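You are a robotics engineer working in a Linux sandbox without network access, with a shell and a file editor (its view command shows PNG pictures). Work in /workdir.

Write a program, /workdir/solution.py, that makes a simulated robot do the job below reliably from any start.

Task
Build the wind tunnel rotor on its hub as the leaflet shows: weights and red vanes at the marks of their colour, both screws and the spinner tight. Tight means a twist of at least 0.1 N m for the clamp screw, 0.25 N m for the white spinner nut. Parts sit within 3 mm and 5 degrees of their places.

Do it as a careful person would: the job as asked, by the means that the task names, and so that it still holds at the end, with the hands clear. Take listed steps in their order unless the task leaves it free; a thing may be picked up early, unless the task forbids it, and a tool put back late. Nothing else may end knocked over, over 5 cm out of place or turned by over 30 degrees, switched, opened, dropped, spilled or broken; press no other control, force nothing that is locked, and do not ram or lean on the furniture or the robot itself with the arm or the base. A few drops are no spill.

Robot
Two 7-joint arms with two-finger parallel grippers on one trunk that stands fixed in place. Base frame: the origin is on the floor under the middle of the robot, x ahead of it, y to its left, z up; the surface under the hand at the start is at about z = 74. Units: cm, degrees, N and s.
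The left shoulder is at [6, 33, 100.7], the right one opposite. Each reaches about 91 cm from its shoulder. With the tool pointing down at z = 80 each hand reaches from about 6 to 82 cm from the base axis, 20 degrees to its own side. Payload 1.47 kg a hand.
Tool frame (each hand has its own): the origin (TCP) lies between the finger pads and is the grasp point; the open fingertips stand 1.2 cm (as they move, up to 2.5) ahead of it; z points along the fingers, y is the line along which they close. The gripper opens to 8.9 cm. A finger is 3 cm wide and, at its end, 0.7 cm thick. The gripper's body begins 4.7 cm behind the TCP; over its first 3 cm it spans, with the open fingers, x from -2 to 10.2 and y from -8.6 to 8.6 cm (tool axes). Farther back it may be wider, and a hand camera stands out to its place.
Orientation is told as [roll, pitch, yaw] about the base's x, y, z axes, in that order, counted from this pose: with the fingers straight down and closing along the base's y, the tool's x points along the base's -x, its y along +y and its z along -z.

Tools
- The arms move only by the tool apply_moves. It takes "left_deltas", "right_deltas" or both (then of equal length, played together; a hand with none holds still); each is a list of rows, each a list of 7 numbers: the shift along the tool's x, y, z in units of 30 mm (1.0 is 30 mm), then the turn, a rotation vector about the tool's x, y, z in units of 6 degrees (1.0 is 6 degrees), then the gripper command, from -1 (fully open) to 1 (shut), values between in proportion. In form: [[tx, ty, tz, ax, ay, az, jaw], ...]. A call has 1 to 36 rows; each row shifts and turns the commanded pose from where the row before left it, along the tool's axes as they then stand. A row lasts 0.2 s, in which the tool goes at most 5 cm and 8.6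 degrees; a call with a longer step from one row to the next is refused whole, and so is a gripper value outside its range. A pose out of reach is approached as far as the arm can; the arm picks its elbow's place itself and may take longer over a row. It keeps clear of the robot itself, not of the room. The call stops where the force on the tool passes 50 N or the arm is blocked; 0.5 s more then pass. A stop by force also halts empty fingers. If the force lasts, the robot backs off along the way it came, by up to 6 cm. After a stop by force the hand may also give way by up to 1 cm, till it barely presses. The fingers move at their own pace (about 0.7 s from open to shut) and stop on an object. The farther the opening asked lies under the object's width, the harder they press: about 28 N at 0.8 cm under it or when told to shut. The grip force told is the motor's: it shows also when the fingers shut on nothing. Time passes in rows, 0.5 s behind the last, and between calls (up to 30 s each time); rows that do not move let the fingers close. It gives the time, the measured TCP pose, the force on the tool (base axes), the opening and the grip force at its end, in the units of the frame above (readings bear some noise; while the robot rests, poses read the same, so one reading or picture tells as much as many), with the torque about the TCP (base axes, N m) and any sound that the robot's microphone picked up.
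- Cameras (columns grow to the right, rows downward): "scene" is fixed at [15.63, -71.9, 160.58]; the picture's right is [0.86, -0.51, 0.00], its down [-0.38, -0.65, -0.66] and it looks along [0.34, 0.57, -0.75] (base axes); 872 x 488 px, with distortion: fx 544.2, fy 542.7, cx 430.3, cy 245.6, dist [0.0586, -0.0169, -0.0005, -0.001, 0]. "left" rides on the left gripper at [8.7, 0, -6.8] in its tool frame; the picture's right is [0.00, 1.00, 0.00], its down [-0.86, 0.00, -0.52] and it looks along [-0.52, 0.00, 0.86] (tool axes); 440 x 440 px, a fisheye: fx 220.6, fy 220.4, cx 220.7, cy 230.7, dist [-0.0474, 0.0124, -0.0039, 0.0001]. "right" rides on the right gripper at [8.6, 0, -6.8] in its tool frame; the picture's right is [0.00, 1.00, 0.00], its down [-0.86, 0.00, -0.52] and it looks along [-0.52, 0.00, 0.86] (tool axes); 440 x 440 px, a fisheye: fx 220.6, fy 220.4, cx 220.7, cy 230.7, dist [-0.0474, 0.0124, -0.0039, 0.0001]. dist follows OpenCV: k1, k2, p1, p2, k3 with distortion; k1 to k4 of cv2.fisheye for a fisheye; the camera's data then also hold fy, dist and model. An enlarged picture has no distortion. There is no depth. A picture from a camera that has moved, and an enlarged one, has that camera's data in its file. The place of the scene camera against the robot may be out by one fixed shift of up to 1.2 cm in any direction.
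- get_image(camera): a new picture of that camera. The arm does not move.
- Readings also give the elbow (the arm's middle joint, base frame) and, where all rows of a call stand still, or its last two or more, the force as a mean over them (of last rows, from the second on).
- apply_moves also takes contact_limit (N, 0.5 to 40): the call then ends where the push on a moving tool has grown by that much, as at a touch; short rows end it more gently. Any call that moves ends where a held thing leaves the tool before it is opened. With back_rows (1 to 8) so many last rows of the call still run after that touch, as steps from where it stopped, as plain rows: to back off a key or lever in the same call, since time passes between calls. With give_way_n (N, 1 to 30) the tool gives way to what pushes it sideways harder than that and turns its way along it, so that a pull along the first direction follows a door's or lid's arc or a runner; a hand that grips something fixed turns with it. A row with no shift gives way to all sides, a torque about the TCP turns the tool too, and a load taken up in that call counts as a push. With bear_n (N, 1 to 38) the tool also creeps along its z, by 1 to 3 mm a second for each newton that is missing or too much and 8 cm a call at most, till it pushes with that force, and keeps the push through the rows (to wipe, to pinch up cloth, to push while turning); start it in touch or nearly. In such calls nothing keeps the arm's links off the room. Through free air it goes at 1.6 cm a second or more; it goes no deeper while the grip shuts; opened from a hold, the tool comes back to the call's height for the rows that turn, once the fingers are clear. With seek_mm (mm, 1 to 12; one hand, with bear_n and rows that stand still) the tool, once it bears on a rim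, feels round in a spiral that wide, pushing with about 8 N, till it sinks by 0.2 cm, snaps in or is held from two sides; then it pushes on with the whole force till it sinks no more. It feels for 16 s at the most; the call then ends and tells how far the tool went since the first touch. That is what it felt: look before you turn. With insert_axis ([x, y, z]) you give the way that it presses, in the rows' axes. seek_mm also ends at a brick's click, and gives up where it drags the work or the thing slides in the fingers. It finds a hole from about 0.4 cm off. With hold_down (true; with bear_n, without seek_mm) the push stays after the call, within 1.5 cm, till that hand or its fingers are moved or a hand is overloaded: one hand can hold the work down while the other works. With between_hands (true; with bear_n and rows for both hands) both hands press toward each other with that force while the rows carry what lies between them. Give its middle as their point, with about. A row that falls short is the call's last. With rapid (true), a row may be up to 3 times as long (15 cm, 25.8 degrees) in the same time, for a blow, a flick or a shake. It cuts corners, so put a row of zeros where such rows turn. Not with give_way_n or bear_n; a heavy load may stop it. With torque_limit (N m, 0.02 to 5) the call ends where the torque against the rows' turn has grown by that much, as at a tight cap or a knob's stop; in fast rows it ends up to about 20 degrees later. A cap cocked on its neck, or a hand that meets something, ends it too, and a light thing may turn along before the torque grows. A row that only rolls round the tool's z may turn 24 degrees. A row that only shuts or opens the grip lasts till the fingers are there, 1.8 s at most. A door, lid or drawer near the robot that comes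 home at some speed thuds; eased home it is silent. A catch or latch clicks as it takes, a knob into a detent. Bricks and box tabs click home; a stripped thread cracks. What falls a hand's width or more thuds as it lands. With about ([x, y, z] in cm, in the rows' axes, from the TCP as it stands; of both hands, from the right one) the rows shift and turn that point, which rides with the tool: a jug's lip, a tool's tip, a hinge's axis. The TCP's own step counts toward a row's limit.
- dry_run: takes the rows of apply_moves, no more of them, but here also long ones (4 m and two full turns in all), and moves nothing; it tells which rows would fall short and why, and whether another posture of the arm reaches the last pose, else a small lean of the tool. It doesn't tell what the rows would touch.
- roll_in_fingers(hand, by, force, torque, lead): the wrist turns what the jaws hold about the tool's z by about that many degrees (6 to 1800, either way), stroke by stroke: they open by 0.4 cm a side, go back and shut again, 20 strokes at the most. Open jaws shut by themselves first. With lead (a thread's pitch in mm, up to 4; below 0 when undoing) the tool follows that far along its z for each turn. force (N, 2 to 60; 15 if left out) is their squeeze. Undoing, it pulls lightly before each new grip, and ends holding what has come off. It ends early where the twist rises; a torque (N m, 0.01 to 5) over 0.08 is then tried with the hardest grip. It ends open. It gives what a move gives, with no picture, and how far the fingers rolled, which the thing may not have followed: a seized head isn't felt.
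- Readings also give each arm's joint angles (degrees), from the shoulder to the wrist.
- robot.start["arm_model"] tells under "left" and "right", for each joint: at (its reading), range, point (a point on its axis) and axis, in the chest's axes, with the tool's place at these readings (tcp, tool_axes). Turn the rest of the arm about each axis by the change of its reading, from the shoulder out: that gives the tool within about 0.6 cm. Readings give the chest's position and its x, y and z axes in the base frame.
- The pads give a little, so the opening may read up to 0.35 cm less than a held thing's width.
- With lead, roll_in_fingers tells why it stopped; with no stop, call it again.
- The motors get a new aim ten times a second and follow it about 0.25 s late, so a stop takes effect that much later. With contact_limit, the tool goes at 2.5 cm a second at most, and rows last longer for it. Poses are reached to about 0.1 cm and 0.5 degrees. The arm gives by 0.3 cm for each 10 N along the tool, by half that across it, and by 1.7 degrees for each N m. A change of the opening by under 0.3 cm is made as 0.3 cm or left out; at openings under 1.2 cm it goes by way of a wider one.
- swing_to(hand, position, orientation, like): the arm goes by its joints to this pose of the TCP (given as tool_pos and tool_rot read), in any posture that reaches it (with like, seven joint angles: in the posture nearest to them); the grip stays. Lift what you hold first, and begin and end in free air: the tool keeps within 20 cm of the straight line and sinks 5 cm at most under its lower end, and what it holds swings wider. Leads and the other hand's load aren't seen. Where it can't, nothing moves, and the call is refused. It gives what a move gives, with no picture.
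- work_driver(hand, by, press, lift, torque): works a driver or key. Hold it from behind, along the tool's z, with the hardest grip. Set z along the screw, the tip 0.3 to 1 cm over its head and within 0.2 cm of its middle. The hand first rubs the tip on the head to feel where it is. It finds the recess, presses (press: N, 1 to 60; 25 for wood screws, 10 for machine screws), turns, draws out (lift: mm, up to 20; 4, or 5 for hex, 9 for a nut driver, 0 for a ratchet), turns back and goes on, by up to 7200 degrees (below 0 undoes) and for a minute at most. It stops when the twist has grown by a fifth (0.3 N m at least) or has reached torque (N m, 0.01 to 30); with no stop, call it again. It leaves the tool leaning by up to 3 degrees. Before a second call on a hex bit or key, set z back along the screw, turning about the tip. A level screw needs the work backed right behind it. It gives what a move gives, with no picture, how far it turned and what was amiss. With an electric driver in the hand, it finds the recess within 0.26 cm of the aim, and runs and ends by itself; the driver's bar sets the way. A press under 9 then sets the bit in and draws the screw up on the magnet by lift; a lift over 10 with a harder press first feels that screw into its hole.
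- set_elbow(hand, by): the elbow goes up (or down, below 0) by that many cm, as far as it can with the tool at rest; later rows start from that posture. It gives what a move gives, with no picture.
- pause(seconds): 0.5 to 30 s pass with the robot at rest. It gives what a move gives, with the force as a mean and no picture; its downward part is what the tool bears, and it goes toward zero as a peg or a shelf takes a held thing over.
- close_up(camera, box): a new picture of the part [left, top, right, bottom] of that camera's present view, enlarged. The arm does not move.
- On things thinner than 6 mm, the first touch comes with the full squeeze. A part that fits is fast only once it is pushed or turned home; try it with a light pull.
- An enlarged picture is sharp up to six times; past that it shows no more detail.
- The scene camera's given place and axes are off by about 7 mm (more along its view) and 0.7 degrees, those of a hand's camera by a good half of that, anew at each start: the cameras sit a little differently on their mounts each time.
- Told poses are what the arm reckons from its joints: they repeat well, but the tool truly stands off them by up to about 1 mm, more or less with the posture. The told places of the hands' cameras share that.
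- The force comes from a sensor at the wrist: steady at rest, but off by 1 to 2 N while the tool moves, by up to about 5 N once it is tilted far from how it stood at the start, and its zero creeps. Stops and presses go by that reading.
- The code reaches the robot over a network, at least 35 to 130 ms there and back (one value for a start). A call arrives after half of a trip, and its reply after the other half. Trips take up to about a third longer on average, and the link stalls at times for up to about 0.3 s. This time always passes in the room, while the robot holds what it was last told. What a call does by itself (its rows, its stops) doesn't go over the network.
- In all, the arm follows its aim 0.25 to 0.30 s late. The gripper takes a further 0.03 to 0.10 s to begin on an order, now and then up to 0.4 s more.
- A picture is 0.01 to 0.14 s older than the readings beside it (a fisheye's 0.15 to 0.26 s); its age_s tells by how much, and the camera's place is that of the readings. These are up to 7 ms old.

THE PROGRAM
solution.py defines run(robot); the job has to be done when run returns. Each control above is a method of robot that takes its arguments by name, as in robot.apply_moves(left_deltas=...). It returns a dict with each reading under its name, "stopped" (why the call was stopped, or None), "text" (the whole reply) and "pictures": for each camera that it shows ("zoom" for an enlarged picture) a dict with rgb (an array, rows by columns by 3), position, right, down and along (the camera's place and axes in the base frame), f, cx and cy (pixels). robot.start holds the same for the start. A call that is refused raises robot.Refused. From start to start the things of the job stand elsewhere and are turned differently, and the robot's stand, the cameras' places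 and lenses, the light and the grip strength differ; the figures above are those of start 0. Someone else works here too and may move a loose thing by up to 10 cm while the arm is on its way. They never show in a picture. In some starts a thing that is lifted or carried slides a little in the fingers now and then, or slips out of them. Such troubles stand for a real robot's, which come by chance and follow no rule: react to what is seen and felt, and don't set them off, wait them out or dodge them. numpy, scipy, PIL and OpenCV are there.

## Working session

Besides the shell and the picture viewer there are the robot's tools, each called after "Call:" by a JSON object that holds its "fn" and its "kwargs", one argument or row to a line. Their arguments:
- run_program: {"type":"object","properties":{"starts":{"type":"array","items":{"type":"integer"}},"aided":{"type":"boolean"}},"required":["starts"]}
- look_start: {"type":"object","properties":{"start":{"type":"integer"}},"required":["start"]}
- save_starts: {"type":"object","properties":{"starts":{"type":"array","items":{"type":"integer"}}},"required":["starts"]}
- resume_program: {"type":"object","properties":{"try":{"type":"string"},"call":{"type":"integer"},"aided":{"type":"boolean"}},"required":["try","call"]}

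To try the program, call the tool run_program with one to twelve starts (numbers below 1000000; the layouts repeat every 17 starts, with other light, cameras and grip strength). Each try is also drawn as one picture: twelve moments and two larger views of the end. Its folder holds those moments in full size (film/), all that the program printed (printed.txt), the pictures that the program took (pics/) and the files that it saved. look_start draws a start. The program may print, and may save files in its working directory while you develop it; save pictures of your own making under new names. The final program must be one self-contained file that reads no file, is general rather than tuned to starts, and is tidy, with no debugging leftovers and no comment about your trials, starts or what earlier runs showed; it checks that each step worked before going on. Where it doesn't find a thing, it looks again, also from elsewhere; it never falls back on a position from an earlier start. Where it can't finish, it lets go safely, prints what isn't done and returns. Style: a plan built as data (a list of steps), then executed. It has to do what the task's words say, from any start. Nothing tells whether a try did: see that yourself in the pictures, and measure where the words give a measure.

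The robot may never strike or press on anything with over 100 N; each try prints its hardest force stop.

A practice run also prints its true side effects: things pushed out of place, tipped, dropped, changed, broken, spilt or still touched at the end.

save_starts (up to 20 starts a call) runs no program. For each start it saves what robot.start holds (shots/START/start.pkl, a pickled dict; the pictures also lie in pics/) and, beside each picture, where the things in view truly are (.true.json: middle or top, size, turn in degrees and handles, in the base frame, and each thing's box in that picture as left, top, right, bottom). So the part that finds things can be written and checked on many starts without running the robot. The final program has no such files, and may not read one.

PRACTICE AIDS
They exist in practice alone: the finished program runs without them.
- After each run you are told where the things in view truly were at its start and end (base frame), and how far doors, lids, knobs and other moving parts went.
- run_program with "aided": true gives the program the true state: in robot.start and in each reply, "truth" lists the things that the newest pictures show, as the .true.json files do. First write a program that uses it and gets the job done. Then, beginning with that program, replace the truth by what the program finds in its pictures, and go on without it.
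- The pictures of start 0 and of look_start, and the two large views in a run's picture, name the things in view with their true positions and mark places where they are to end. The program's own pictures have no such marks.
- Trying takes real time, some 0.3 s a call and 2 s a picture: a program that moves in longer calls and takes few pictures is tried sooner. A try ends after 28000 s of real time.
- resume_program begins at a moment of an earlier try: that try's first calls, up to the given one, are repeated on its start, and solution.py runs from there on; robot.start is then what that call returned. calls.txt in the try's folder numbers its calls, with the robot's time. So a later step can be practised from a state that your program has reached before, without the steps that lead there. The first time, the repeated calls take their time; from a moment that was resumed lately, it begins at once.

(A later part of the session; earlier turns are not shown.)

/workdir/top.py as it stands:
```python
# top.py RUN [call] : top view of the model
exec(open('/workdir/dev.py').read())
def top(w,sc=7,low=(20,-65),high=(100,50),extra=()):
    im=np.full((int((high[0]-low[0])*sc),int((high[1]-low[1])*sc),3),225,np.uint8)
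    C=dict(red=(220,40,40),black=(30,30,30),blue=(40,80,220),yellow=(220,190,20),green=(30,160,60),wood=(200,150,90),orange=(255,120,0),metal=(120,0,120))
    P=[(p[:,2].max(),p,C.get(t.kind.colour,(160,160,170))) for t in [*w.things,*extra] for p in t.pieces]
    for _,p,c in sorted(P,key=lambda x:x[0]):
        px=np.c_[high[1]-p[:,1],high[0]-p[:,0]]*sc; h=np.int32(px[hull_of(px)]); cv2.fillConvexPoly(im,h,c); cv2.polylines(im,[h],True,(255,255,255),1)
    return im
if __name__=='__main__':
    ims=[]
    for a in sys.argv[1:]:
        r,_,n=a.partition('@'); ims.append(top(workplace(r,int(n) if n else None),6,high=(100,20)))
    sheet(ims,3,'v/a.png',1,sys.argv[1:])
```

```bash
cd /workdir && cat src/50_cell*; tail -40 src/40_find*
```

```text
# ----------------------------------------------------------- the workplace

AREA = ((15, -105), (105, 85))      # the corners of all that the arms can see
LOWEST_WAY = BENCH + 9              # the tool crosses the bench no lower than this
BEYOND_DOUBT = 0.55                 # the quality of a find that ends a search

Way = namedtuple("Way", "spare path")


def slant(azimuth, elevation):
    return ray(azimuth, math.cos(math.radians(elevation))) + math.sin(math.radians(elevation)) * EZ


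class Workplace:
    """The two arms, what they know of the bench, and their ways across it."""

    def __init__(self, robot):
        self.arms = [Arm(robot, "left"), Arm(robot, "right")]
        self.things = []
        self.survey = None
        self.hub, self.blue_holes = None, []
        self.rounds = 0

    def other(self, arm):
        return self.arms[arm is self.arms[0]]

    def loose(self, kind):
        return [t for t in self.things if t.kind is kind and not t.fitted]

    def obstacles(self, *but):
        """All that stands on the bench or is fitted, but for the things named."""
        return [t for t in self.things if t not in but and all(t is not arm.load for arm in self.arms)]

    def elbow_room(self, arm, goals, most=1.0):
        """How far the arm's forearm keeps from all things at these poses; below 0 if one is out of reach."""
        postures = []
        for goal in goals:
            postures.append(arm.posture(goal))
            if postures[-1] is None:
                return -1.0
        return clearance(self.obstacles(), FOREARM.skin, map(arm.chain.forearm, postures), most)

    # Travel.

    def forearm_spare(self, arm, path):
        """By how much the forearm keeps clear on this path; below 0 if it comes too near or falls short."""
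        things, postures = self.obstacles() + self.other(arm).bulk, list(arm.chain.track(arm.joints, [arm.aim, *path]))
        poses = [arm.chain.forearm(q) for q in postures]
        short = max(gap(arm.chain.forward(q)[0], where)[0] for q, where in zip(postures[1:], path))
        room = clearance(things, FOREARM.skin, poses) - clearance(things, FOREARM.skin, poses[:1], 0.8)
        return min(room, -short / (1 + short)) + 0.3

    def ways(self, arm, goal):
        """Ways to a pose, the lowest first, each with the room that the hand has to spare on it."""
        points, things = arm.skin, self.obstacles() + self.other(arm).bulk
        at_ends = 0.8 * clearance(things, points, [arm.aim, goal], 2.5) - 0.05
        far, angle = gap(arm.aim, goal)
        step = 1.6 if arm.load else 3.0

        def spare(path, need=min(at_ends, 0.1)):
            return clearance(things, points, path, need, need - 2) - need

        def drawn_back(where):
            """Back along the fingers, or else away from the hub, till there is nothing overhead."""
            backs = [where @ shift(z=-back) for back in (0, 3, 6, 9, 12)]
            if arm.load:
                away = heading(put(where @ inv(arm.grip.tool), arm.load.kind.middle) - self.hub[:3, 3])
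                backs += [moved(where, ray(away + aside, back)) for back in (2, 4, 7, 10) for aside in (0, -45, 45)]
            return next((b for b in backs if spare(through([where, b, moved(b, 11 * EZ)], 1.0)) >= 0), where)

        def raised(where, height):
            where = at_height(where, max(height, where[2, 3]))
            for _ in range(8 if where[2, 3] == height else 0):
                if norm(put(where, (0, 0, -25)) - arm.chain.shoulder) < 60 or arm.chain.solve(where) is not None:
                    break
                where = moved(where, ray(arm.bearing(where[:3, 3]), -2))
            return where

        def has_room(where):
            way = min(norm((where - end)[:2, 3]) + gap(where, end)[1] / 6 for end in (out, back))
            return spare([where], min(2.0, at_ends + 0.2 * way)) >= 0

        def lowered(across):
            """The same crossing, high only where it has to be."""
            levels = [next((z for z in np.arange(LOWEST_WAY, where[2, 3]) if has_room(at_height(where, z))),
                           where[2, 3]) for where in across]
            levels = ndimage.maximum_filter([out[2, 3], *levels[1:-1], back[2, 3]], 3)
            levels = np.minimum(np.maximum.accumulate(levels), np.maximum.accumulate(levels[::-1])[::-1])
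            rows = np.arange(len(levels))
            return [at_height(where, max(levels - 1.4 * abs(rows - row))) for row, where in enumerate(across)]

        direct = arm.glide(arm.aim, goal, step)
        yield Way(spare([arm.aim, *direct], at_ends if far < 9 and angle < 20 else 2.0), direct)
        out, back = drawn_back(arm.aim), drawn_back(goal)
        for height in (LOWEST_WAY, 86, 89, 92, 96, 100, 105, 110, 116, 122):
            across = [raised(out, height), *arm.glide(raised(out, height), raised(back, height), step)]
            room = spare(across, 2.0)
            low = lowered(across) if arm.load and room >= 0 else []
            for middle in ([low] if low and all(map(has_room, low)) else []) + [across]:
                rise, sink = through([arm.aim, out, middle[0]], step), through([middle[-1], back, goal], step)
                yield Way(min(room, spare(rise + sink)), rise + middle + middle[-1:] + sink)

    def best_way(self, arm, goal):
        """The first way to a pose that is clear, or else the one that comes nearest to it."""
        best = Way(-np.inf, [])
        for spare, path in self.ways(arm, goal):
            if spare > best.spare:
                best = max(best, Way(min(spare, self.forearm_spare(arm, path)), path), key=lambda way: way.spare)
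            if best.spare >= 0:
                break
        return best

    def cross(self, arm, way, within):
        trace("no clear way", way.spare) if way.spare < 0 else None
        if way.spare < -1:
            raise Trouble(f"there is no clear way for the {arm.name} arm")
        arm.go(way.path, within)

    def travel(self, arm, goal, within=0.3):
        """Goes to a pose, with the other arm out of the way unless it holds something."""
        if not self.other(arm).load:
            self.park(self.other(arm))
        way = self.best_way(arm, goal)
        if way.spare < -0.3 or not arm.load and arm.has_strayed():
            self.park(arm)
            way = self.best_way(arm, goal)
        self.cross(arm, way, within)

    def park(self, arm):
        if gap(arm.aim, arm.home)[0] > 2:
            self.cross(arm, self.best_way(arm, arm.home), 1.0)
            if not arm.load or arm.has_strayed():
                arm.swing(arm.home)

    def unfold(self):
        """Takes both arms up and apart."""
        for arm in self.arms:
            arm.follow(line(arm.aim, moved(arm.aim, max(arm.home[2, 3] - arm.aim[2, 3], 0) * EZ)))
            arm.follow(line(arm.aim, pose(arm.home[:3, 3], arm.aim[:3, :3])))
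            arm.swing(arm.home)

    # Looking.

    def vantage(self, arm, target, toward, distance, screens):
        """A clear pose from which the arm's camera sees the target past the screens, or None."""
        other = self.other(arm)
        points, things = arm.skin, self.obstacles() + (other.bulk if other.load else [])
        clear = (where for where in arm.viewpoints(target, toward, distance)[:900]
                 if not any(thing.hides(target[None], put(where, arm.camera[:3, 3])) for thing in screens)
                 and clearance(things, points, [where], 2.5, 2.5) >= 2.5 and self.elbow_room(arm, [where], 3) >= 3)
        return next((where for where in itertools.islice(clear, 12)
                     if not other.load or self.best_way(arm, where).spare >= 0), None)

    def look(self, arm, target, toward, distance, border, screens=()):
        """Goes and takes a picture; the list is empty if there is no place to take it from."""
        arm.opening = arm.opening if arm.load else FULL_OPENING
        where = self.vantage(arm, np.asarray(target, float), toward, distance, screens)
        if where is None:
            return []
        self.travel(arm, where, 0.5)
        arm.follow([arm.aim])
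        return [arm.close_up(target, border)]

    def look_round(self, place, distance, border):
        """Pictures of a place from above and from two sides, by the nearer arm."""
        arm = min(self.arms, key=lambda a: norm(place - a.chain.shoulder) + 100 * bool(a.load))
        views = []
        for aside, elevation in ((-90, 58), (0, 90), (90, 58), (180, 50), (0, 58)):
            toward = slant(arm.bearing(place) + aside, elevation)
            for view in self.look(arm, place, toward, distance, border, self.obstacles()) if len(views) < 3 else ():
                views += [view] if all(norm(view.eye - other.eye) > 0.2 * distance for other in views) else []
        return views

    def scan(self, xs, ys, distance, border):
        """Pictures from above a grid of places, each taken by the arm on its side."""
        views = {arm: [] for arm in self.arms}
        for column, y in enumerate(ys):
            arm = self.arms[int(y < 0)]
            for x in xs[::1 if column % 2 else -1]:
                views[arm] += self.look(arm, (x, y, BENCH), EZ, distance, border)
        return views

    def calibrate(self, arm, guess):
        """Finds the hub's pose for this arm, and with it how the arm's camera sits."""
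        centre, bearing = guess[:3, 3], arm.bearing(guess[:3, 3])
        views = []
        for azimuth, elevation in ((-110, 38), (-60, 68), (0, 45), (60, 68), (110, 38)):
            views += self.look(arm, centre, slant(bearing + azimuth, elevation), 26, 9.5)
        where, _ = fit(views, HUB_MARKS, guess, (2, 2, 0.05, 0, 0, 5), 0.4, 2.0, arm=arm)
        where[2, 3] = guess[2, 3]
        where, share = fit(views, HUB_MARKS, where, (1, 1, 0.05, 0, 0, 2), 0.2, 0,
                           [Thing(HUB, moved(where, -0.3 * EZ))], arm=arm)
        trace("calibrated", arm.name, where[:3, 3], round(heading(where[:3, 0]), 1), round(share, 2), arm.fix[:3, 3], len(views))
        if share < 0.6:
            raise Trouble("the hub's marks are not clear")
        arm.hub = where
        return views

    def find_hub(self, overviews, others):
        score, guess = max((spot_hub(overview) for overview in overviews), key=lambda found: found[0])
        trace("hub", round(score, 2))
        if score < 0.003:
            raise Lost("the hub is not to be seen")
        self.things = [Thing(HUB, guess), *others]
        for arm in self.arms[::-1]:
            views = self.calibrate(arm, guess)
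        blue = [presence(views, "blue", placed(arm.hub, [circle(1.2) + p])) for p in HUB_RINGS]
        self.blue_holes = list(np.argsort(blue)[2:])
        self.hub = self.things[0].where = arm.hub
        self.things[0].fitted = True

    def stand_at(self, place):
        """Looks for the driver's stand under this place."""
        arm = self.arms[int(place[1] < 0)]
        views = [view for side in (-90, 90)
                 for view in self.look(arm, place, slant(arm.bearing(place) + side, 75), 36, 13)]
        if not views:
            return None
        tried = []
        for _, top in Survey(views, place[:2] - 20, place[:2] + 20).matches(DRIVER, shift(z=BENCH) @ IN_STAND, 1):
            for spin in range(0, 180, 30):
                guess = top @ turn(z=spin) @ inv(IN_STAND)
                tried.append(Thing(STAND_KIND, *fit(views, STAND_KIND.features, guess, (1, 1, 0, 0, 0, 15), 0.8, 1.2)))
        stand = max(tried, key=lambda t: t.quality, default=None)
        note(views, STAND_KIND, stand.where) if stand else None
        trace("stand", place, stand and stand.quality)
        return stand if stand and stand.quality > 0.35 else None

    def find_driver(self, overview):
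        """The driver's stand and the driver in it."""
        height = BENCH + 16
        orange = cv2.GaussianBlur(overview.plan("orange", height)[0], (0, 0), 8)
        places = (place for _, place in itertools.islice(overview.peaks(orange, height, 15), 3))
        stand = next(filter(None, map(self.stand_at, places)), None)
        return [stand, Thing(DRIVER, stand.where @ IN_STAND)] if stand else []

    def take_stock(self):
        """Looks over the whole bench, each time from other places, and finds all that is not fitted."""
        self.rounds += 1
        offset = 6.0 * (self.rounds % 3 - 1)
        near, far = (self.scan([x + offset], np.arange(40, -66, -26.0)[::way], 56, 42)
                     for x, way in ((56, -1), (80, 1)))
        wide = {arm: near[arm] + far[arm] for arm in self.arms}
        known = [t for t in self.things if t.fitted]
        for arm in self.arms if not known else ():
            arm.balance[:] = white_balance(near[arm])
        overview = Survey(sum(wide.values(), []), *AREA).find_bench()
        tools = self.loose(STAND_KIND) + self.loose(DRIVER) if known and self.loose(DRIVER) else []
        if not known:
            tall = self.find_driver(overview) + spot(overview, LEAFLET, 1, [])
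            self.find_hub([Survey(views, *AREA) for views in near.values()], tall)
            for arm in self.arms:
                for view in wide[arm]:
                    view.correct(arm.fix)
            overview = Survey(overview.views, *AREA).find_bench()
        known = [t for t in self.things if t.fitted] + (tools or self.find_driver(overview))
        known += spot(overview, LEAFLET, 1, [])
        ys = known[0].middle[1] + offset + np.arange(57, -58, -19.0)
        views = sum(self.scan(np.array([38, 57, 76]) - offset / 2, ys, 42, 20).values(), [])
        self.survey = Survey(views, *AREA, known).find_bench()
        for kind, count in STOCK:
            missing = count - sum(t.kind is kind for t in known)
            found = spot(self.survey, kind, missing, known) if missing else []
            unseen = [Thing(kind, t.where) for t in self.loose(kind) if is_new(t, known + found)]
            known += (found + unseen)[:missing]
        self.things = known
        trace("stock", " ".join(f"{t.kind.name[:5]}:{t.quality:.2f}" for t in known if not t.fitted))

    def examine(self, kind, place, seats=()):
        """Looks closely at a place, and once more at a find that lies off its middle. Returns the find, if any."""
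        for _ in range(2):
            views = self.look_round(place, 15 + 1.7 * kind.radius, kind.radius + 2.5)
            best = identify(views, kind, place, self.obstacles(), seats) if len(views) > 1 else None
            trace("examined", kind.name, place, *((best.middle - place, tilt_of(best.where), best.quality) if best else ()))
            note(views, kind, best.where) if best else None
            if not best or best.quality < 0.15 or norm(best.middle - place) < 2.2:
                break
            place = best.middle
        return Thing(kind, best.where, best.quality, True) if best and best.quality > 0.35 else None

    def pick_out(self, kind, survey, best=None):
        """Examines the likeliest places in a survey till a find is beyond doubt. Returns the best find, if any."""
        for maybe in spot(survey, kind, 3, self.obstacles()):
            if not best or best.quality < BEYOND_DOUBT:
                best = max(best, self.examine(kind, maybe.middle), key=lambda t: t.quality if t else 0)
        return best

    def reckon_falls(self):
        """Takes what was lost in mid-air to have fallen straight down."""
        for thing in (t for t in self.obstacles() if not t.sure and not t.fitted):
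            while clearance(self.obstacles(thing), thing.kind.skin, [thing.where]) > 0.3:
                thing.where = moved(thing.where, -0.3 * EZ)

    def make_sure(self, thing, *seats):
        """Finds a thing again: at its place, in a seat right under it or near by. Forgets it if it is not there."""
        self.things.remove(thing)
        kind, place = thing.kind, thing.middle
        above = [place - put(seat, kind.middle) for seat in seats]
        found = self.examine(kind, place, [s for s, d in zip(seats, above) if norm(d[:2]) < 2 and d[2] > -0.3])
        views = self.look_round(place, 36, 18) if not found or found.quality < BEYOND_DOUBT else []
        if views:
            found = self.pick_out(kind, Survey(views, place[:2] - 22, place[:2] + 22, self.obstacles()), found)
        self.things += [found] if found else []
        return found
            maybe += on_ledges(survey.views, kind, known + found)
            accept(0.3, sure_from=1)
            break
    return found


def identify(views, kind, place, known, seats):
    """The likeliest thing of this kind in close views of a place, or None."""
    half = kind.radius + 6
    survey = Survey(views, place[:2] - half, place[:2] + half, [t for t in known if t.kind is not HUB])
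    best = Thing(kind, None, 0.0)
    for search in (lambda: in_holders(survey, kind, known, seats) + lying_about(survey, kind, known),
                   lambda: lying_about(survey, kind, known, propped=True) + on_ledges(views, kind, known),
                   lambda: rolled_over(views, best, known) if kind in VANES and best.quality else []):
        for thing in search() if best.quality < 0.75 else ():
            if kind.colour == "metal":      # any shadow looks a little like it
                thing.quality *= ramp(thing.quality, 0.2, 0.65)
            if kind is CLAMP_SCREW and thing.quality > best.quality:
                thing.quality *= ramp(grain(views, thing, known), 0.015, 0.035)
            best = max(best, thing, key=lambda t: t.quality)
    return best if best.quality else None


def in_fingers(own, other, kind, guess, hide, askew=0.0):
    """Where a held thing is, by the views of the hand that holds it and of the other: (pose, share found).

    It may have slid along the pads and turned between them, and may meet them so many degrees askew.
    """
    views, pads, axes, best = [own, other], own.tool @ shift(z=1.5), own.tool[:3, :3], (guess, 0.0)
    freedom = (1, 0.1, 1, askew, 5 if kind is CLAMP_SCREW else 15, 4 if kind is CLAMP else askew)
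    for angle, search in ((0, 0), (0, 0.8), *itertools.product((0, -12, 12, -26, 26, -45, 45), [1.8])):
        turned = pads @ turn(y=angle) @ inv(pads) @ guess
        for searched in (views, [other]) if search else (views,):
            where, _ = fit(searched, kind.features, turned, freedom, 0.35, search, hide, axes)
            where, _ = fit(views, kind.features, where, freedom, 0.3, 0, hide, axes)
            share = np.mean([fit([view], kind.features, where, np.zeros(6), 0.1, 0, hide)[1] for view in views])
            best = max(best, (where, share - 0.02 * search - abs(angle) / 500), key=lambda found: found[1])
        if search and best[1] > (0.8 if kind.colour == "metal" else 0.65):
            break
    return best
```

```bash
cd /workdir && cat src/20_fit*; cat src/28_kinds*; grep -n "SHANK\|SCREW" src/25_models.py src/27_world.py
```

```text
# ------------------------------------------------------------------ shapes
# A shape is a list of convex pieces, each given by its corners.

def box(x0, x1, y0, y1, z0, z1):
    return np.array(list(itertools.product((x0, x1), (y0, y1), (z0, z1))), float)


def soft_box(x0, x1, y0, y1, z0, z1, edge):
    """A box with rounded edges."""
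    ball = np.array([unit(v) for v in itertools.product((-1, 0, 1), repeat=3) if any(v)])
    core = box(x0 + edge, x1 - edge, y0 + edge, y1 - edge, z0 + edge, z1 - edge)
    outward = np.sign(core - core.mean(0))
    return np.vstack([c + edge * ball[(ball * s >= 0).all(1)] for c, s in zip(core, outward)])


def lathe(*profile, sides=32):
    """A body of revolution about z, from (radius, z) pairs."""
    circle = np.array([ray(360 * k / sides) for k in range(sides)])
    return np.vstack([circle * r + z * EZ for r, z in profile])


def hull_of(pixels):
    return cv2.convexHull(pixels.astype(np.float32), returnPoints=False)[:, 0]


def depth_inside(polygon, pixels):
    """How far each pixel lies inside a convex polygon; below 0 outside."""
    edges = np.roll(polygon, -1, 0) - polygon
    out = np.c_[edges[:, 1], -edges[:, 0]] / np.maximum(np.linalg.norm(edges, axis=1), 1e-9)[:, None]
    return ((polygon * out).sum(1) - pixels @ out.T).min(1)


def silhouette(view, pieces, scale=1.0):
    """The mask of these pieces (in the base frame) in a view."""
    mask = np.zeros(np.round(view.size[::-1] * scale).astype(int), np.uint8)
    for piece in pieces:
        pixels = np.clip((view.project(piece) + 0.5) * scale - 0.5, -4000, 4000)
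        cv2.fillConvexPoly(mask, np.round(pixels[hull_of(pixels)] * 16).astype(np.int32), 1, shift=4)
    return mask


def placed(where, shape):
    return [put(where, piece) for piece in shape]


def outline(view, shape, where, spacing):
    """Points on a shape's outline (in its own frame) and their outward normals in the picture."""
    polygons, points, normals, owner = [], [], [], []
    for i, piece in enumerate(shape):
        pixels = view.project(put(where, piece))
        ring = hull_of(pixels)
        polygons.append(pixels[ring])
        ring = np.r_[ring, ring[0]]
        edges = np.diff(pixels[ring], axis=0)
        lengths = np.maximum(np.linalg.norm(edges, axis=1), 1e-9)
        way = np.r_[0, np.cumsum(lengths)]
        at = np.arange(spacing / 2, way[-1], max(spacing, way[-1] / 600))
        k = np.searchsorted(way, at) - 1
        share = ((at - way[k]) / lengths[k])[:, None]
        points.append(piece[ring[k]] * (1 - share) + piece[ring[k + 1]] * share)
        normals.append(np.c_[edges[k, 1], -edges[k, 0]] / lengths[k, None])
        owner.append(np.full(len(k), i))
    points, normals, owner = np.vstack(points), np.vstack(normals), np.concatenate(owner)
    beside = view.project(put(where, points)) + 1.5 * normals
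    free = np.ones(len(points), bool)
    for i, polygon in enumerate(polygons):
        if len(shape) > 1 and len(polygon) > 2:
            free &= (owner == i) | (depth_inside(polygon, beside) < 0)
    return points[free], normals[free]


def sample(image, pixels):
    pixels = np.asarray(pixels, np.float32)
    grid = pixels if pixels.ndim == 3 else pixels[None]
    values = cv2.remap(image, grid[..., 0], grid[..., 1], cv2.INTER_LINEAR,
                       borderMode=cv2.BORDER_REPLICATE)
    return values if pixels.ndim == 3 else values[0]


# ----------------------------------------------------------------- colours

def ramp(x, low, high):
    return np.clip((x - low) / (high - low), 0, 1)


def white_balance(views):
    """The gains that make the bench grey in these views of one camera."""
    colours = []
    for view in views:
        small = cv2.resize(view.rgb, (110, 110), interpolation=cv2.INTER_AREA).astype(np.float32)
        grey = small.mean(-1)
        even = cv2.morphologyEx(grey, cv2.MORPH_GRADIENT, np.ones((5, 5))) < 0.1 * grey + 1
        colours.append(np.median(small[even & (grey > 0.65 * np.percentile(grey[even], 90))], 0))
    return np.median([c[1] / c for c in colours], 0).astype(np.float32)


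# How much a pixel is of each colour, from its redness r and blueness b (logarithms of
# their ratio to green) and from its lightness against the bench's.
COLOURS = {
    "red": lambda r, b, light: ramp(r, 0.2, 0.75) * ramp(b + 0.3 * r, -0.12, 0.0),
    "orange": lambda r, b, light: ramp(r, 0.3, 0.52) * ramp(b + 0.3 * r, 0.0, -0.1),
    "green": lambda r, b, light: ramp(r, -0.1, -0.42) * ramp(b, 0.05, -0.05),
    "blue": lambda r, b, light: ramp(b - r, 0.3, 0.95),
    "yellow": lambda r, b, light: ramp(b + 1.7 * np.abs(r), -0.02, -0.2) * ramp(light, 0.1, 0.2),
    "wood": lambda r, b, light: (ramp(r - b, 0.1, 0.32) * ramp(r, 0.5, 0.38)
                                 * ramp(b + 1.7 * r, -0.2, -0.05) * ramp(b + 0.3 * r, 0.0, -0.05)),
    "steel": lambda r, b, light: ramp(b - r / 2, 0.025, 0.14) * ramp(b - r, 0.5, 0.35),
    "white": lambda r, b, light: ramp(b - r / 2, 0.02, 0.06) * ramp(b - r, 0.4, 0.3) * ramp(light, 0.45, 0.65),
    "black": lambda r, b, light: (ramp(light - 1.5 * np.clip(b, 0, 0.12), 0.65, 0.25)
                                  * ramp(r - b, 0.3, 0.05) * ramp(b - r, 0.5, 0.3)),
    "vivid": lambda r, b, light: ramp(np.abs(r - b + 0.15), 0.1, 0.9),
    "not bench": lambda r, b, light: 1 - ramp(np.hypot(r, b), 0.11, 0.06) * ramp(light, 0.42, 0.6),
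}


@functools.lru_cache(maxsize=3)
def tints(view):
    """A view's balanced picture, with the redness, blueness and lightness of each pixel."""
    rgb = cv2.GaussianBlur(view.rgb.astype(np.float32), (0, 0), 0.8) * view.balance
    r, g, b = cv2.split(cv2.log(rgb + 12))
    r, b, light = r - g, b - g, sum(cv2.split(rgb)) / 3
    bench = light[(r * r + b * b < 0.04 ** 2) & (light > 70) & (light < 240)]
    level = np.percentile(bench[::7], 60) if len(bench) > 3000 else 170.0
    return rgb, r, b, light / float(level)


@functools.lru_cache(maxsize=48)
def channel(view, name):
    """An image in which things of this colour are high.

    "any" keeps all three colours. "metal" is what glints or is darker than its surroundings.
    "glare" is where a small spot is so bright that it has lost its yellow.
    "clutter" is neither bench nor wood. "print" is where thin dark lines lie close together on a light ground.
    """
    rgb, r, b, light = tints(view)

    def closed(image, cm, operation=cv2.MORPH_CLOSE):
        side = 2 * max(2, int(cm / 2 * view.scale(view.at_height(view.size / 2, BENCH)))) + 1
        return cv2.morphologyEx(image, operation, np.ones((side, side)))
    if name == "any":
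        return rgb / 200
    if name == "metal":
        white = COLOURS["white"](r, b, light)
        glint = white - closed(closed(white, 2.5), 2.5, cv2.MORPH_OPEN)
        return np.maximum(ramp(light / (closed(light, 2) + 0.01), 0.85, 0.6), glint)
    if name == "glare":
        bright = ramp(light / (closed(closed(light, 2.5), 2.5, cv2.MORPH_OPEN) + 0.01), 1.05, 1.12)
        return closed(bright * ramp(b + 1.7 * np.abs(r), -0.2, -0.12), 0.3, cv2.MORPH_DILATE)
    if name == "clutter":
        return COLOURS["not bench"](r, b, light) * (1 - COLOURS["wood"](r, b, light))
    if name == "print":
        ground = closed(light, 0.5)
        lines = ramp(light / (ground + 0.01), 0.94, 0.88) * ramp(ground, 0.45, 0.6) * ramp(np.hypot(r, b), 0.16, 0.1)
        return closed(closed(lines, 5), 5, cv2.MORPH_OPEN)
    return COLOURS[name](r, b, light).astype(np.float32)


# ---------------------------------------------------------- fitting shapes

def edge_strength(view, colour, pixels, normals, offsets):
    """How sharply the colour falls off along each normal, at each offset."""
    profile = sample(channel(view, colour), pixels[:, None] + normals[:, None] * offsets[None, :, None])
    slope = -ndimage.gaussian_filter1d(profile, 1.6, axis=1, order=1) * 8
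    return np.linalg.norm(slope, axis=2) if slope.ndim == 3 else slope


def visible_outline(view, shape, where, fingers, hide):
    spacing = float(np.clip(0.12 * view.scale(where[:3, 3]), 3, 6))
    points, normals = outline(view, shape, where, spacing)
    pixels = view.project(put(where, points))
    keep = view.shows(pixels, 3)
    if keep.any():
        keep &= sample(fingers, pixels) == 0
        for thing in hide:
            keep &= ~thing.hides(put(where, points), view.eye)
    return points[keep], pixels[keep], normals[keep]


def best_shift(view, traces, reach):
    """The shift in the picture, within reach pixels, at which these outlines meet most edges."""
    step = max(1.0, reach / 22)
    line = np.arange(-reach, reach + step / 2, step)
    shifts = np.stack(np.meshgrid(line, line), -1).reshape(-1, 2)
    total = np.zeros(len(shifts))
    thin = max(1, sum(len(t[2]) for t in traces) // 150)
    for colour, _, pixels, normals in traces:
        image = cv2.GaussianBlur(channel(view, colour), (0, 0), step * 0.6)
        at = pixels[::thin, None] + shifts[None]
        across = normals[::thin, None] * (1 + step * 0.7)
        fall = sample(image, at - across) - sample(image, at + across)
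        fall = np.linalg.norm(fall, axis=2) if fall.ndim == 3 else fall
        total += np.tanh(np.maximum(fall, 0) / 0.2).sum(0)
    return shifts[np.argmax(total * (1 - 0.1 * (shifts ** 2).sum(1) / reach ** 2))]


def find_edges(view, colour, pixels, normals, reach):
    """The nearest clear edge along each normal, and whether there is one."""
    offsets = np.arange(-reach - 3, reach + 3.1, 0.5)
    strength = edge_strength(view, colour, pixels, normals, offsets)
    before, here, after = strength[:, 4:-6], strength[:, 5:-5], strength[:, 6:-4]
    offsets = offsets[5:-5]
    merit = np.where((here >= before) & (here >= after), np.sqrt(np.maximum(here, 0)), 0)
    k = np.argmax(merit * np.exp(-0.6 * (offsets / reach) ** 2), 1)
    i = np.arange(len(k))
    bend = np.minimum(before[i, k] - 2 * here[i, k] + after[i, k], -1e-6)
    offset = offsets[k] + 0.25 * np.clip((before[i, k] - after[i, k]) / bend, -1, 1)
    return pixels + normals * offset[:, None], merit[i, k] ** 2 > 0.055


def fit(views, features, guess, freedom, reach=0.3, search=0.0, hide=(), axes=None, arm=None):
    """Moves a model till its outlines lie on the edges in the views.

    features: (shape, colour) pairs. freedom: how far the guess may be off along and about
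    the axes (the base's unless given). hide: things that may stand in the way.
    With arm, the mount of its camera is corrected as well.
    Returns the pose and the share of the outline that was found.
    """
    axes = np.eye(3) if axes is None else axes
    spread = np.r_[freedom, (0.5, 0.5, 0.7, 0.5, 0.5, 0.5) if arm else np.zeros(6)]
    free = np.flatnonzero(spread)
    x = np.zeros(12)
    if arm:
        x[6:] = np.r_[arm.fix[:3, 3], rotv(arm.fix)]
    masks = [cv2.dilate(silhouette(v, v.fingers), np.ones((7, 7), np.uint8)) for v in views]

    def unpack(x):
        where = pose(guess[:3, 3] + axes @ x[:3], rotm(axes @ x[3:6]) @ guess[:3, :3])
        return where, pose(x[6:9], rotm(x[9:]))

    def misses(x, matches):
        where, fix = unpack(x)
        return np.concatenate([
            ((v.project(put(where, points), v.told @ fix if arm else None) - edges) * normals).sum(1) / scale
            for v, scale, points, edges, normals in matches])

    stages = ([search] if search else []) + [reach, reach * 0.7, reach * 0.45, reach * 0.3, 0.06]
    for stage, span in enumerate(stages):
        where, matches, count = unpack(x)[0], [], 0
        for view, mask in zip(views, masks):
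            scale = view.scale(where[:3, 3])
            traces = [(colour, *visible_outline(view, shape, where, mask, hide)) for shape, colour in features]
            traces = [t for t in traces if len(t[1])]
            searching = search and stage == 0 and traces
            offset = best_shift(view, traces, span * scale) if searching else None
            for colour, points, pixels, normals in traces:
                count += len(points)
                if searching:
                    matches.append((view, scale, points, pixels + offset, normals))
                else:
                    edges, ok = find_edges(view, colour, pixels, normals, max(span * scale, 2.0))
                    matches.append((view, scale, points[ok], edges[ok], normals[ok]))
        if sum(len(m[2]) for m in matches) < 6:
            return guess, 0.0
        noise = np.concatenate([np.full(len(m[2]), max(span / 4, 0.025, 0.6 / m[1])) for m in matches])
        for _ in range(3):
            miss = misses(x, matches)
            jac = np.array([(misses(x + 1e-3 * np.eye(12)[k], matches) - miss) / 1e-3 for k in free])
            weight = 0.2 / (noise ** 2 + miss ** 2)
            prior = 1 / spread[free] ** 2
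            if len(free):
                x[free] -= np.linalg.solve((jac * weight) @ jac.T + np.diag(prior),
                                           jac @ (weight * miss) + prior * x[free])
        if arm:
            arm.fix = unpack(x)[1]
            for view in views:
                view.correct(arm.fix)
    return unpack(x)[0], float((np.abs(misses(x, matches)) < 2.4 * noise).sum() / count)


# ------------------------------------------------------ the sorts of things

BOTH_WAYS = [np.eye(4), turn(z=180)]
ROUND = [turn(z=angle) for angle in range(0, 360, 15)]
STANDING_OR_LYING = ((0, 0), (0, 90))
VANE_RESTS = ((-75.5, -3.1), (0, 14), (90, -8), (125, 0), (170, 2))


def reversible(length):
    return ROUND + [shift(z=length) @ turn(x=180) @ spin for spin in ROUND]


def circle(radius, x=0.0, y=0.0, z=0.0):
    return lathe((radius, z)) + (x, y, 0)


FOREARM = Kind("forearm", FOREARM_SHAPE)
HUB = Kind("hub", [HUB_BODY, put(turn(z=-22.5), box(-7.5, 7.5, -7.5, 7.5, -HUB_HEIGHT, -5.0)),
                   lathe((5.5, -5.4), (5.5, -2.4), sides=12), *SHAFT, *(POST + place for place in POSTS)],
           "steel", HUB_MARKS)
ROTOR = Kind("rotor", [lathe((SWEEP, -0.6), (SWEEP, 2.0))])
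SHEET = np.vstack([box(0, 0, -21.1, 21.1, 0, 0), box(14.3, 14.3, -21.1, 21.1, 26.3, 26.3)])
LEAFLET = Kind("leaflet", [np.vstack([SHEET, box(-0.3, 18.7, -21.3, 21.3, 0, 0)])], "print",
               [([SHEET], "print"), ([SHEET], "any")], mark=[box(0, 6, -21, 21, 0, 0)])
TRAY_HOLES = {"weight": [(x, -2.1, 0.8) for x in (-6.3, -2.1, 2.1, 6.3)],
              "pin": [(x, 2.1, 0.7) for x in (-6.3, -2.1)], "screw": [(x, 2.1, 0.38) for x in (2.1, 6.3)]}
TRAY_KIND = Kind("tray", TRAY, "wood", [(TRAY, "wood"), (
    [circle(r, x, y, TRAY_HEIGHT) for holes in TRAY_HOLES.values() for x, y, r in holes], "any")])
RACK_KIND = Kind("rack", RACK, "not bench", [(RACK, "wood"), ([box(-1.7, 1.7, -16.8, 16.8, 2.6, 2.6)], "any")])
STAND_KIND = Kind("stand", STAND, "wood", [(STAND, "wood"), (placed(IN_STAND, [DRIVER_BODY]), "orange")])
DRIVER = Kind("driver", DRIVER_SHAPE, "orange", [([DRIVER_BODY], "orange"), ([BIT_TIP], "any")],
              rests=((90, 0),), mark=[box(-2.1, 2.1, -2.1, 2.1, 22.1, 22.1)])
BLUE_WEIGHT = Kind("blue weight", WEIGHT, "blue", rests=STANDING_OR_LYING, alike=reversible(2.8))
BRASS_WEIGHT = Kind("brass weight", WEIGHT, "yellow", None, STANDING_OR_LYING, [circle(0.7, z=2.7)], reversible(2.8))
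DOWEL = Kind("dowel pin", PIN, "metal", [(PIN, "any")], STANDING_OR_LYING, [circle(0.55, z=4.4)], reversible(4.4))
RED_VANE = Kind("red vane", VANE, "red", rests=VANE_RESTS)
BLACK_VANE = Kind("black vane", VANE, "black", rests=VANE_RESTS)
VANES = (RED_VANE, BLACK_VANE)
DISC_HOLES = [circle(r, s * x, s * y, 0.2) for s in (1, -1) for r, x, y in ((0.38, 3.6, 0), (0.7, 0, 3.6))]
CLAMP = Kind("clamp disc", DISC, "white", [(DISC, "steel"), (DISC_HOLES, "any")], alike=BOTH_WAYS)
CLAMP_SCREW = Kind("screw", SCREW, "metal", [(SCREW, "any")], rests=((0, 75),), alike=ROUND)
YELLOW = Kind("yellow ring", YELLOW_RING, "yellow", alike=ROUND)
GREEN = Kind("green ring", GREEN_RING, "green", alike=ROUND)
NUT = Kind("spinner", SPINNER, "white", [(SPINNER, "any")], rests=((0, 106), (0, 0)), alike=ROUND)

# The places in the tray and the rack where each sort of part is kept.
SLOTS = {kind: (TRAY_KIND, [shift(x, y, z) for x, y, _ in TRAY_HOLES[holes]])
         for kind, holes, z in ((BLUE_WEIGHT, "weight", 0.6), (BRASS_WEIGHT, "weight", 0.6), (DOWEL, "pin", 0.6),
                                (CLAMP_SCREW, "screw", 1.12))}
SLOTS[RED_VANE] = SLOTS[BLACK_VANE] = (RACK_KIND, RACK_SLOTS)
SLOTS[DRIVER] = (STAND_KIND, [IN_STAND @ turn(z=spin) for spin in (0, -28, 28)])
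PLAY_IN_SLOT = {DRIVER: (0.4, 0.4, 0, 0, 0, 8), CLAMP_SCREW: (0.1, 0.1, 0.15, 0, 0, 0)}
# The heights of the tops that a part may fall onto, and the spots on them that could be taken for a part.
LEDGES = {TRAY_KIND: TRAY_HEIGHT, RACK_KIND: RACK_HEIGHT, HUB: 0, CLAMP: DISC_THICKNESS}
SOCKET = box(-1.1, 1.1, -0.7, 0.7, 0, 0)
SPOTS = {TRAY_KIND: [circle(r, x, y) for holes in TRAY_HOLES.values() for x, y, r in holes],
         RACK_KIND: [SOCKET + slot[1, 3] * EY for slot in RACK_SLOTS],
         HUB: [*HUB_MARKS[0][0], *RED_MARKS, *(circle(0.8) + place for place in PIN_HOLES),
               *(put(socket, SOCKET) for socket in SOCKETS)],
         CLAMP: [hole * (1, 1, 0) for hole in DISC_HOLES]}
# The turns that a thing's colour alone, seen from above, does not tell apart.
SPINS = {LEAFLET: (0, 180), TRAY_KIND: (0, 180), RACK_KIND: (0, 180), CLAMP_SCREW: range(0, 360, 60),
         CLAMP: range(0, 180, 12)}
STOCK = ((LEAFLET, 1), (CLAMP, 1), (RACK_KIND, 1), (TRAY_KIND, 1), (YELLOW, 1), (GREEN, 1), (RED_VANE, 2),
         (BLACK_VANE, 6), (NUT, 1), (BLUE_WEIGHT, 2), (BRASS_WEIGHT, 2), (DOWEL, 2), (CLAMP_SCREW, 2))
src/25_models.py:71:SHANK, HEAD = 1.0, 0.55
src/25_models.py:72:SCREW = [lathe((0.22, 0), (0.29, 0.08), (0.29, SHANK)),
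src/25_models.py:73:         lathe((0.5, SHANK), (0.54, SHANK + 0.05), (0.54, SHANK + HEAD - 0.15), (0.42, SHANK + HEAD))]
```

```bash
cd /workdir && pkill xargs; pkill -f mock.py; grep -c ok o1.txt; grep FAIL o1.txt; ls runs | tail -30; cat runs/033_start59/printed.txt; cat runs/033_start56/printed.txt; cat mk.sh; cat build.sh; ls exp
```

```text
53
9:11 FAIL fit black vane 6 78s calls 455 rows 4641 swings 8 aside 0 forearm 5.0 high [ 6. 11.] 
13:11 FAIL fit black vane 6 84s calls 451 rows 3907 swings 11 aside 0 forearm 5.0 high [ 5. 13.] 
2:12 FAIL tighten screw 1 278s calls 558 rows 6012 swings 10 aside 2 forearm 5.0 high [ 6. 12.] 
2:13 FAIL tighten screw 2 236s calls 590 rows 6400 swings 17 aside 3 forearm 1.5 high [ 6. 12.] 
13:13 FAIL fit black vane 6 39s calls 260 rows 2916 swings 11 aside 1 forearm 1.2 high [ 6. 12.] 
026_start43
027_start39
028_start39
029_start39
030_start39
031_start39
032_start44
032_start45
032_start46
032_start47
032_start48
032_start49
032_start50
032_start51
032_start52
032_start53
032_start54
032_start55
033_start56
033_start57
033_start58
033_start59
033_start60
033_start61
033_start62
033_start63
033_start64
033_start65
033_start66
033_start67
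fit black vane 6: the black vane slipped out of the right hand
fit black vane 6: the black vane slipped out of the right hand
fit black vane 6: the black vane slipped out of the right hand
fit screw 1: the fingers closed to 0.0 cm, which is not the screw's width
free the hands: the place for the screw is not free
free the hands: the place for the screw is not free
free the hands: the place for the screw is not free
free the hands: the place for the screw is not free
Not done: fit screw 1, fit screw 2, tighten screw 1, tighten screw 2, fit yellow ring 1, fit green ring 1, start the spinner on its thread, tighten the spinner
fit black vane 6: the fingers closed to 0.0 cm, which is not the black vane's width
fit screw 1: the right arm met something on its way
fit screw 1: the fingers closed to 1.8 cm, which is not the screw's width
fit screw 1: the fingers closed to 0.0 cm, which is not the screw's width
free the hands: the right arm met something on its way
free the hands: the right arm met something on its way
free the hands: the right arm met something on its way
free the hands: the right arm met something on its way
Not done: fit screw 1, fit screw 2, tighten screw 1, tighten screw 2, fit yellow ring 1, fit green ring 1, start the spinner on its thread, tighten the spinner
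#!/bin/bash
# mk.sh [RESUME] [STOP] [MAXT] [exp]
cd /workdir; e=${4:-full}
r=None; s=None; [ -n "$1" ] && r="'$1'"; [ -n "$2" ] && s="'$2'"
sed -i "1s/.*/RESUME=$r; STOP=$s; MAXT=${3:-6}/" exp/$e.py; ./build.sh $e
#!/bin/bash
# build.sh [experiment]  -> solution.py
cd /workdir
if [ -n "$1" ]; then cat src/*.py exp/common.py exp/$1.py > solution.py; else cat src/*.py > solution.py; fi
python3 -m py_compile solution.py && echo built $(wc -l < solution.py)
common.py
full.py
geo1.py
mot1.py
phys1.py
phys2.py
phys3.py
proto.txt
sp1.py
stock.py
surv1.py
```

```bash
cd /workdir && sed -n 880,960p runs/033_start59/calls.txt | cut -c1-260
```

```text
880 1921.9 s apply_moves
881 1925.9 s apply_moves
882 1926.8 s apply_moves
883 1926.9 s close_up
884 1928.4 s apply_moves
885 1929.3 s apply_moves
886 1929.4 s close_up
887 1936.0 s apply_moves
888 1936.9 s apply_moves
889 1937.0 s close_up
890 1943.8 s apply_moves
891 1945.0 s swing_to
892 1951.2 s apply_moves
893 1951.3 s close_up
894 1955.5 s apply_moves
895 1955.6 s close_up
896 1957.0 s apply_moves
897 1958.8 s apply_moves
898 1963.3 s apply_moves
899 1968.3 s apply_moves
900 1968.4 s close_up
901 1968.5 s close_up
902 1973.0 s apply_moves
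903 1974.4 s apply_moves
904 1975.5 s apply_moves
905 1977.1 s apply_moves
906 1983.2 s apply_moves
907 1986.3 s apply_moves
908 1988.5 s apply_moves
909 1990.2 s apply_moves
910 1993.1 s apply_moves
911 1995.4 s apply_moves
912 1997.1 s apply_moves
913 2002.2 s apply_moves
914 2004.4 s apply_moves
915 2006.1 s apply_moves
916 2010.6 s apply_moves
917 2012.8 s apply_moves
918 2014.0 s apply_moves
919 2015.4 s apply_moves
920 2017.2 s apply_moves
921 2021.8 s apply_moves
```

```bash
cd /workdir && cat exp/common.py; cat exp/full.py; ls runs/033_start59 runs/033_start59/film
```

```text
# ==== development harness ====
import pickle, time, copyreg, os, sys, traceback
np.set_printoptions(precision=2,suppress=True,linewidth=170)
SHOTS=[]; LOG=[]; T0=time.time(); RB=[None]
KINDS={k.name:k for k in list(globals().values()) if isinstance(k,Kind)}
class Rec:
    def __init__(s,r): s.r=r; s.n=0; s.start=r.start; s.Refused=r.Refused; s.t=0; RB[0]=s; s.last=r.start
    def __getattr__(s,name):
        def f(**k):
            try: out=getattr(s.r,name)(**k)
            except s.Refused as e:
                LOG.append(f'   refused {name} {e}'); raise
            if s.n>globals().get('MAXN',1600) or time.time()-T0>globals().get('MAXR',5000): raise KeyError('stop')
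            s.n+=1; s.t=out.get('time_s',s.t); s.last=out
            o={a:b for a,b in k.items() if 'deltas' not in a}
            if name!='close_up':
                h=k.get('hand') or ('left' if 'left_deltas' in k else 'right')
                LOG.append(f"   #{s.n} {name[:5]} {h[0]} {len(k.get(h+'_deltas',[]))} {o if name!='swing_to' else ''} p{out[h+'_tool_pos']} r{out[h+'_tool_rot']} F{out[h+'_force']} T{out[h+'_wrist_torque']} w{out[h+'_gripper_width']} g{out[h+'_gripper_force']} q{np.round(out[h+'_joint angles']).astype(int).tolist()} {out['stopped'] or ''} "+' | '.join(l for l in out['text'].split('\n') if not l.startswith(('left_','right_','time_s','chest'))))
            return out
        return f
W=[]
def trace(*a):
    if a[0]=='STEP':
        checkpoint(W[0]); dump()
        if a[1]==globals().get('STOP'): raise KeyError('stop')
    if a[0]=='TROUBLE' and sum('TROUBLE' in l for l in LOG)>=globals().get('MAXT',99): LOG.append('[ '+str(a)); raise KeyError('stop')
    LOG.append(f'[{RB[0].n} {RB[0].t:.0f}s r{time.time()-T0:.0f} p{len(SHOTS)}] '+' '.join(('%.2f'%x if isinstance(x,float) else str(x)) for x in a))
_close_up=Arm.close_up
def _cu(arm,points,border=0.0):
    v=_close_up(arm,points,border)
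    tag='/'.join(f.name for f in traceback.extract_stack()[-4:-1])
    SHOTS.append(dict(tag=tag,png=cv2.imencode('.jpg',v.rgb,[cv2.IMWRITE_JPEG_QUALITY,97,cv2.IMWRITE_JPEG_SAMPLING_FACTOR,cv2.IMWRITE_JPEG_SAMPLING_FACTOR_444])[1],told=v.told,f=v.f,centre=v.centre,model=None,dist=None,tool=arm.pose,hand=arm.name,mount=arm.mount,width=arm.width,q=arm.read('joint angles'),fix=arm.fix,balance=arm.balance,call=RB[0].n,truth=RB[0].last.get('truth'),fits=[]))
    v.shot=SHOTS[-1]
    return v
Arm.close_up=_cu
def note(views,kind,where):
    for v in views: v.shot['fits'].append((kind.name,where))
def state(w):
    return dict(things=[(t.kind.name,t.where,t.fitted,t.quality,t.sure,t.tight) for t in w.things],arms=[dict(aim=a.aim,opening=a.opening,mount=a.mount,fix=a.fix,balance=a.balance,hub=a.hub,grip=a.grip and (a.grip.tool,a.grip.width,a.grip.play,a.grip.cost),load=w.things.index(a.load) if a.load else None) for a in w.arms],
        rounds=w.rounds,hub=w.hub,blue=getattr(w,'blue_holes',None),survey=w.survey and (w.survey.low,cv2.imencode('.png',w.survey.bare)[1],cv2.imencode('.png',w.survey.bench)[1]))
def restore(w,s):
    w.things=[]
    for k,p,f,q,u,t in s['things']: w.things.append(Thing(KINDS[k],p,q,u)); w.things[-1].fitted=f; w.things[-1].tight=t
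    for a,d in zip(w.arms,s['arms']):
        a.__dict__.update(d); a.grip=a.grip and Grip(*a.grip); a.load=None if d['load'] is None else w.things[d['load']]
    w.rounds=s['rounds']; w.hub=s['hub']; w.blue_holes=s['blue']
    if s['survey']:
        w.survey=Survey.__new__(Survey); w.survey.low=s['survey'][0]; w.survey.bare,w.survey.bench=(cv2.imdecode(x,0) for x in s['survey'][1:])
STATES={}
def checkpoint(w):
    STATES[RB[0].n]=dict(pickle.loads(pickle.dumps(state(w))),t=RB[0].t)
def dump():
    pickle.dump(dict(STATES,start=RB[0].start),open('states.pkl','wb')); open('log.txt','w').write('\n'.join(LOG)+'\n')
def begin(robot,cls,resume=None):
    """a fresh workplace, or the one of a checkpoint if this is a resumed try"""
    r=Rec(robot)
    if robot.start.get('time_s',0)==0: return cls(r)
    S=pickle.load(open(f'/workdir/runs/{resume}/states.pkl','rb')); now=robot.start; r.start=S.pop('start')
    n=min(S,key=lambda k:abs(S[k]['t']-now['time_s'])); w=cls(r); restore(w,S[n]); r.n=n
    for a in w.arms: a.reading=now
    return w
RESUME=None; STOP=None; MAXT=14
def run(robot):
    w=begin(robot,Job,RESUME); W.append(w)
    try:
        if w.hub is None: w.unfold(); w.take_stock()
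        plan=make_plan(w.hub,w.blue_holes); execute(robot,w,plan)
        for arm in w.arms: w.park(arm)
        print('left',[s.name for s in plan if not s.check(w,s.kind,s.seat)][:2])
    except Exception as e:
        print('stop' if isinstance(e,KeyError) and e.args==('stop',) else traceback.format_exc()[-900:])
    finally:
        dump(); pickle.dump(SHOTS,open('shots.pkl','wb')); print('real',int(time.time()-T0),'cpu',int(time.process_time()))
runs/033_start59:
calls.txt
film
film.png
pics
printed.txt
solution.py

runs/033_start59/film:
00_0s.png
01_56s.png
02_101s.png
03_177s.png
04_306s.png
05_474s.png
06_679s.png
07_928s.png
08_1153s.png
09_1429s.png
10_1678s.png
11_2022s.png
```

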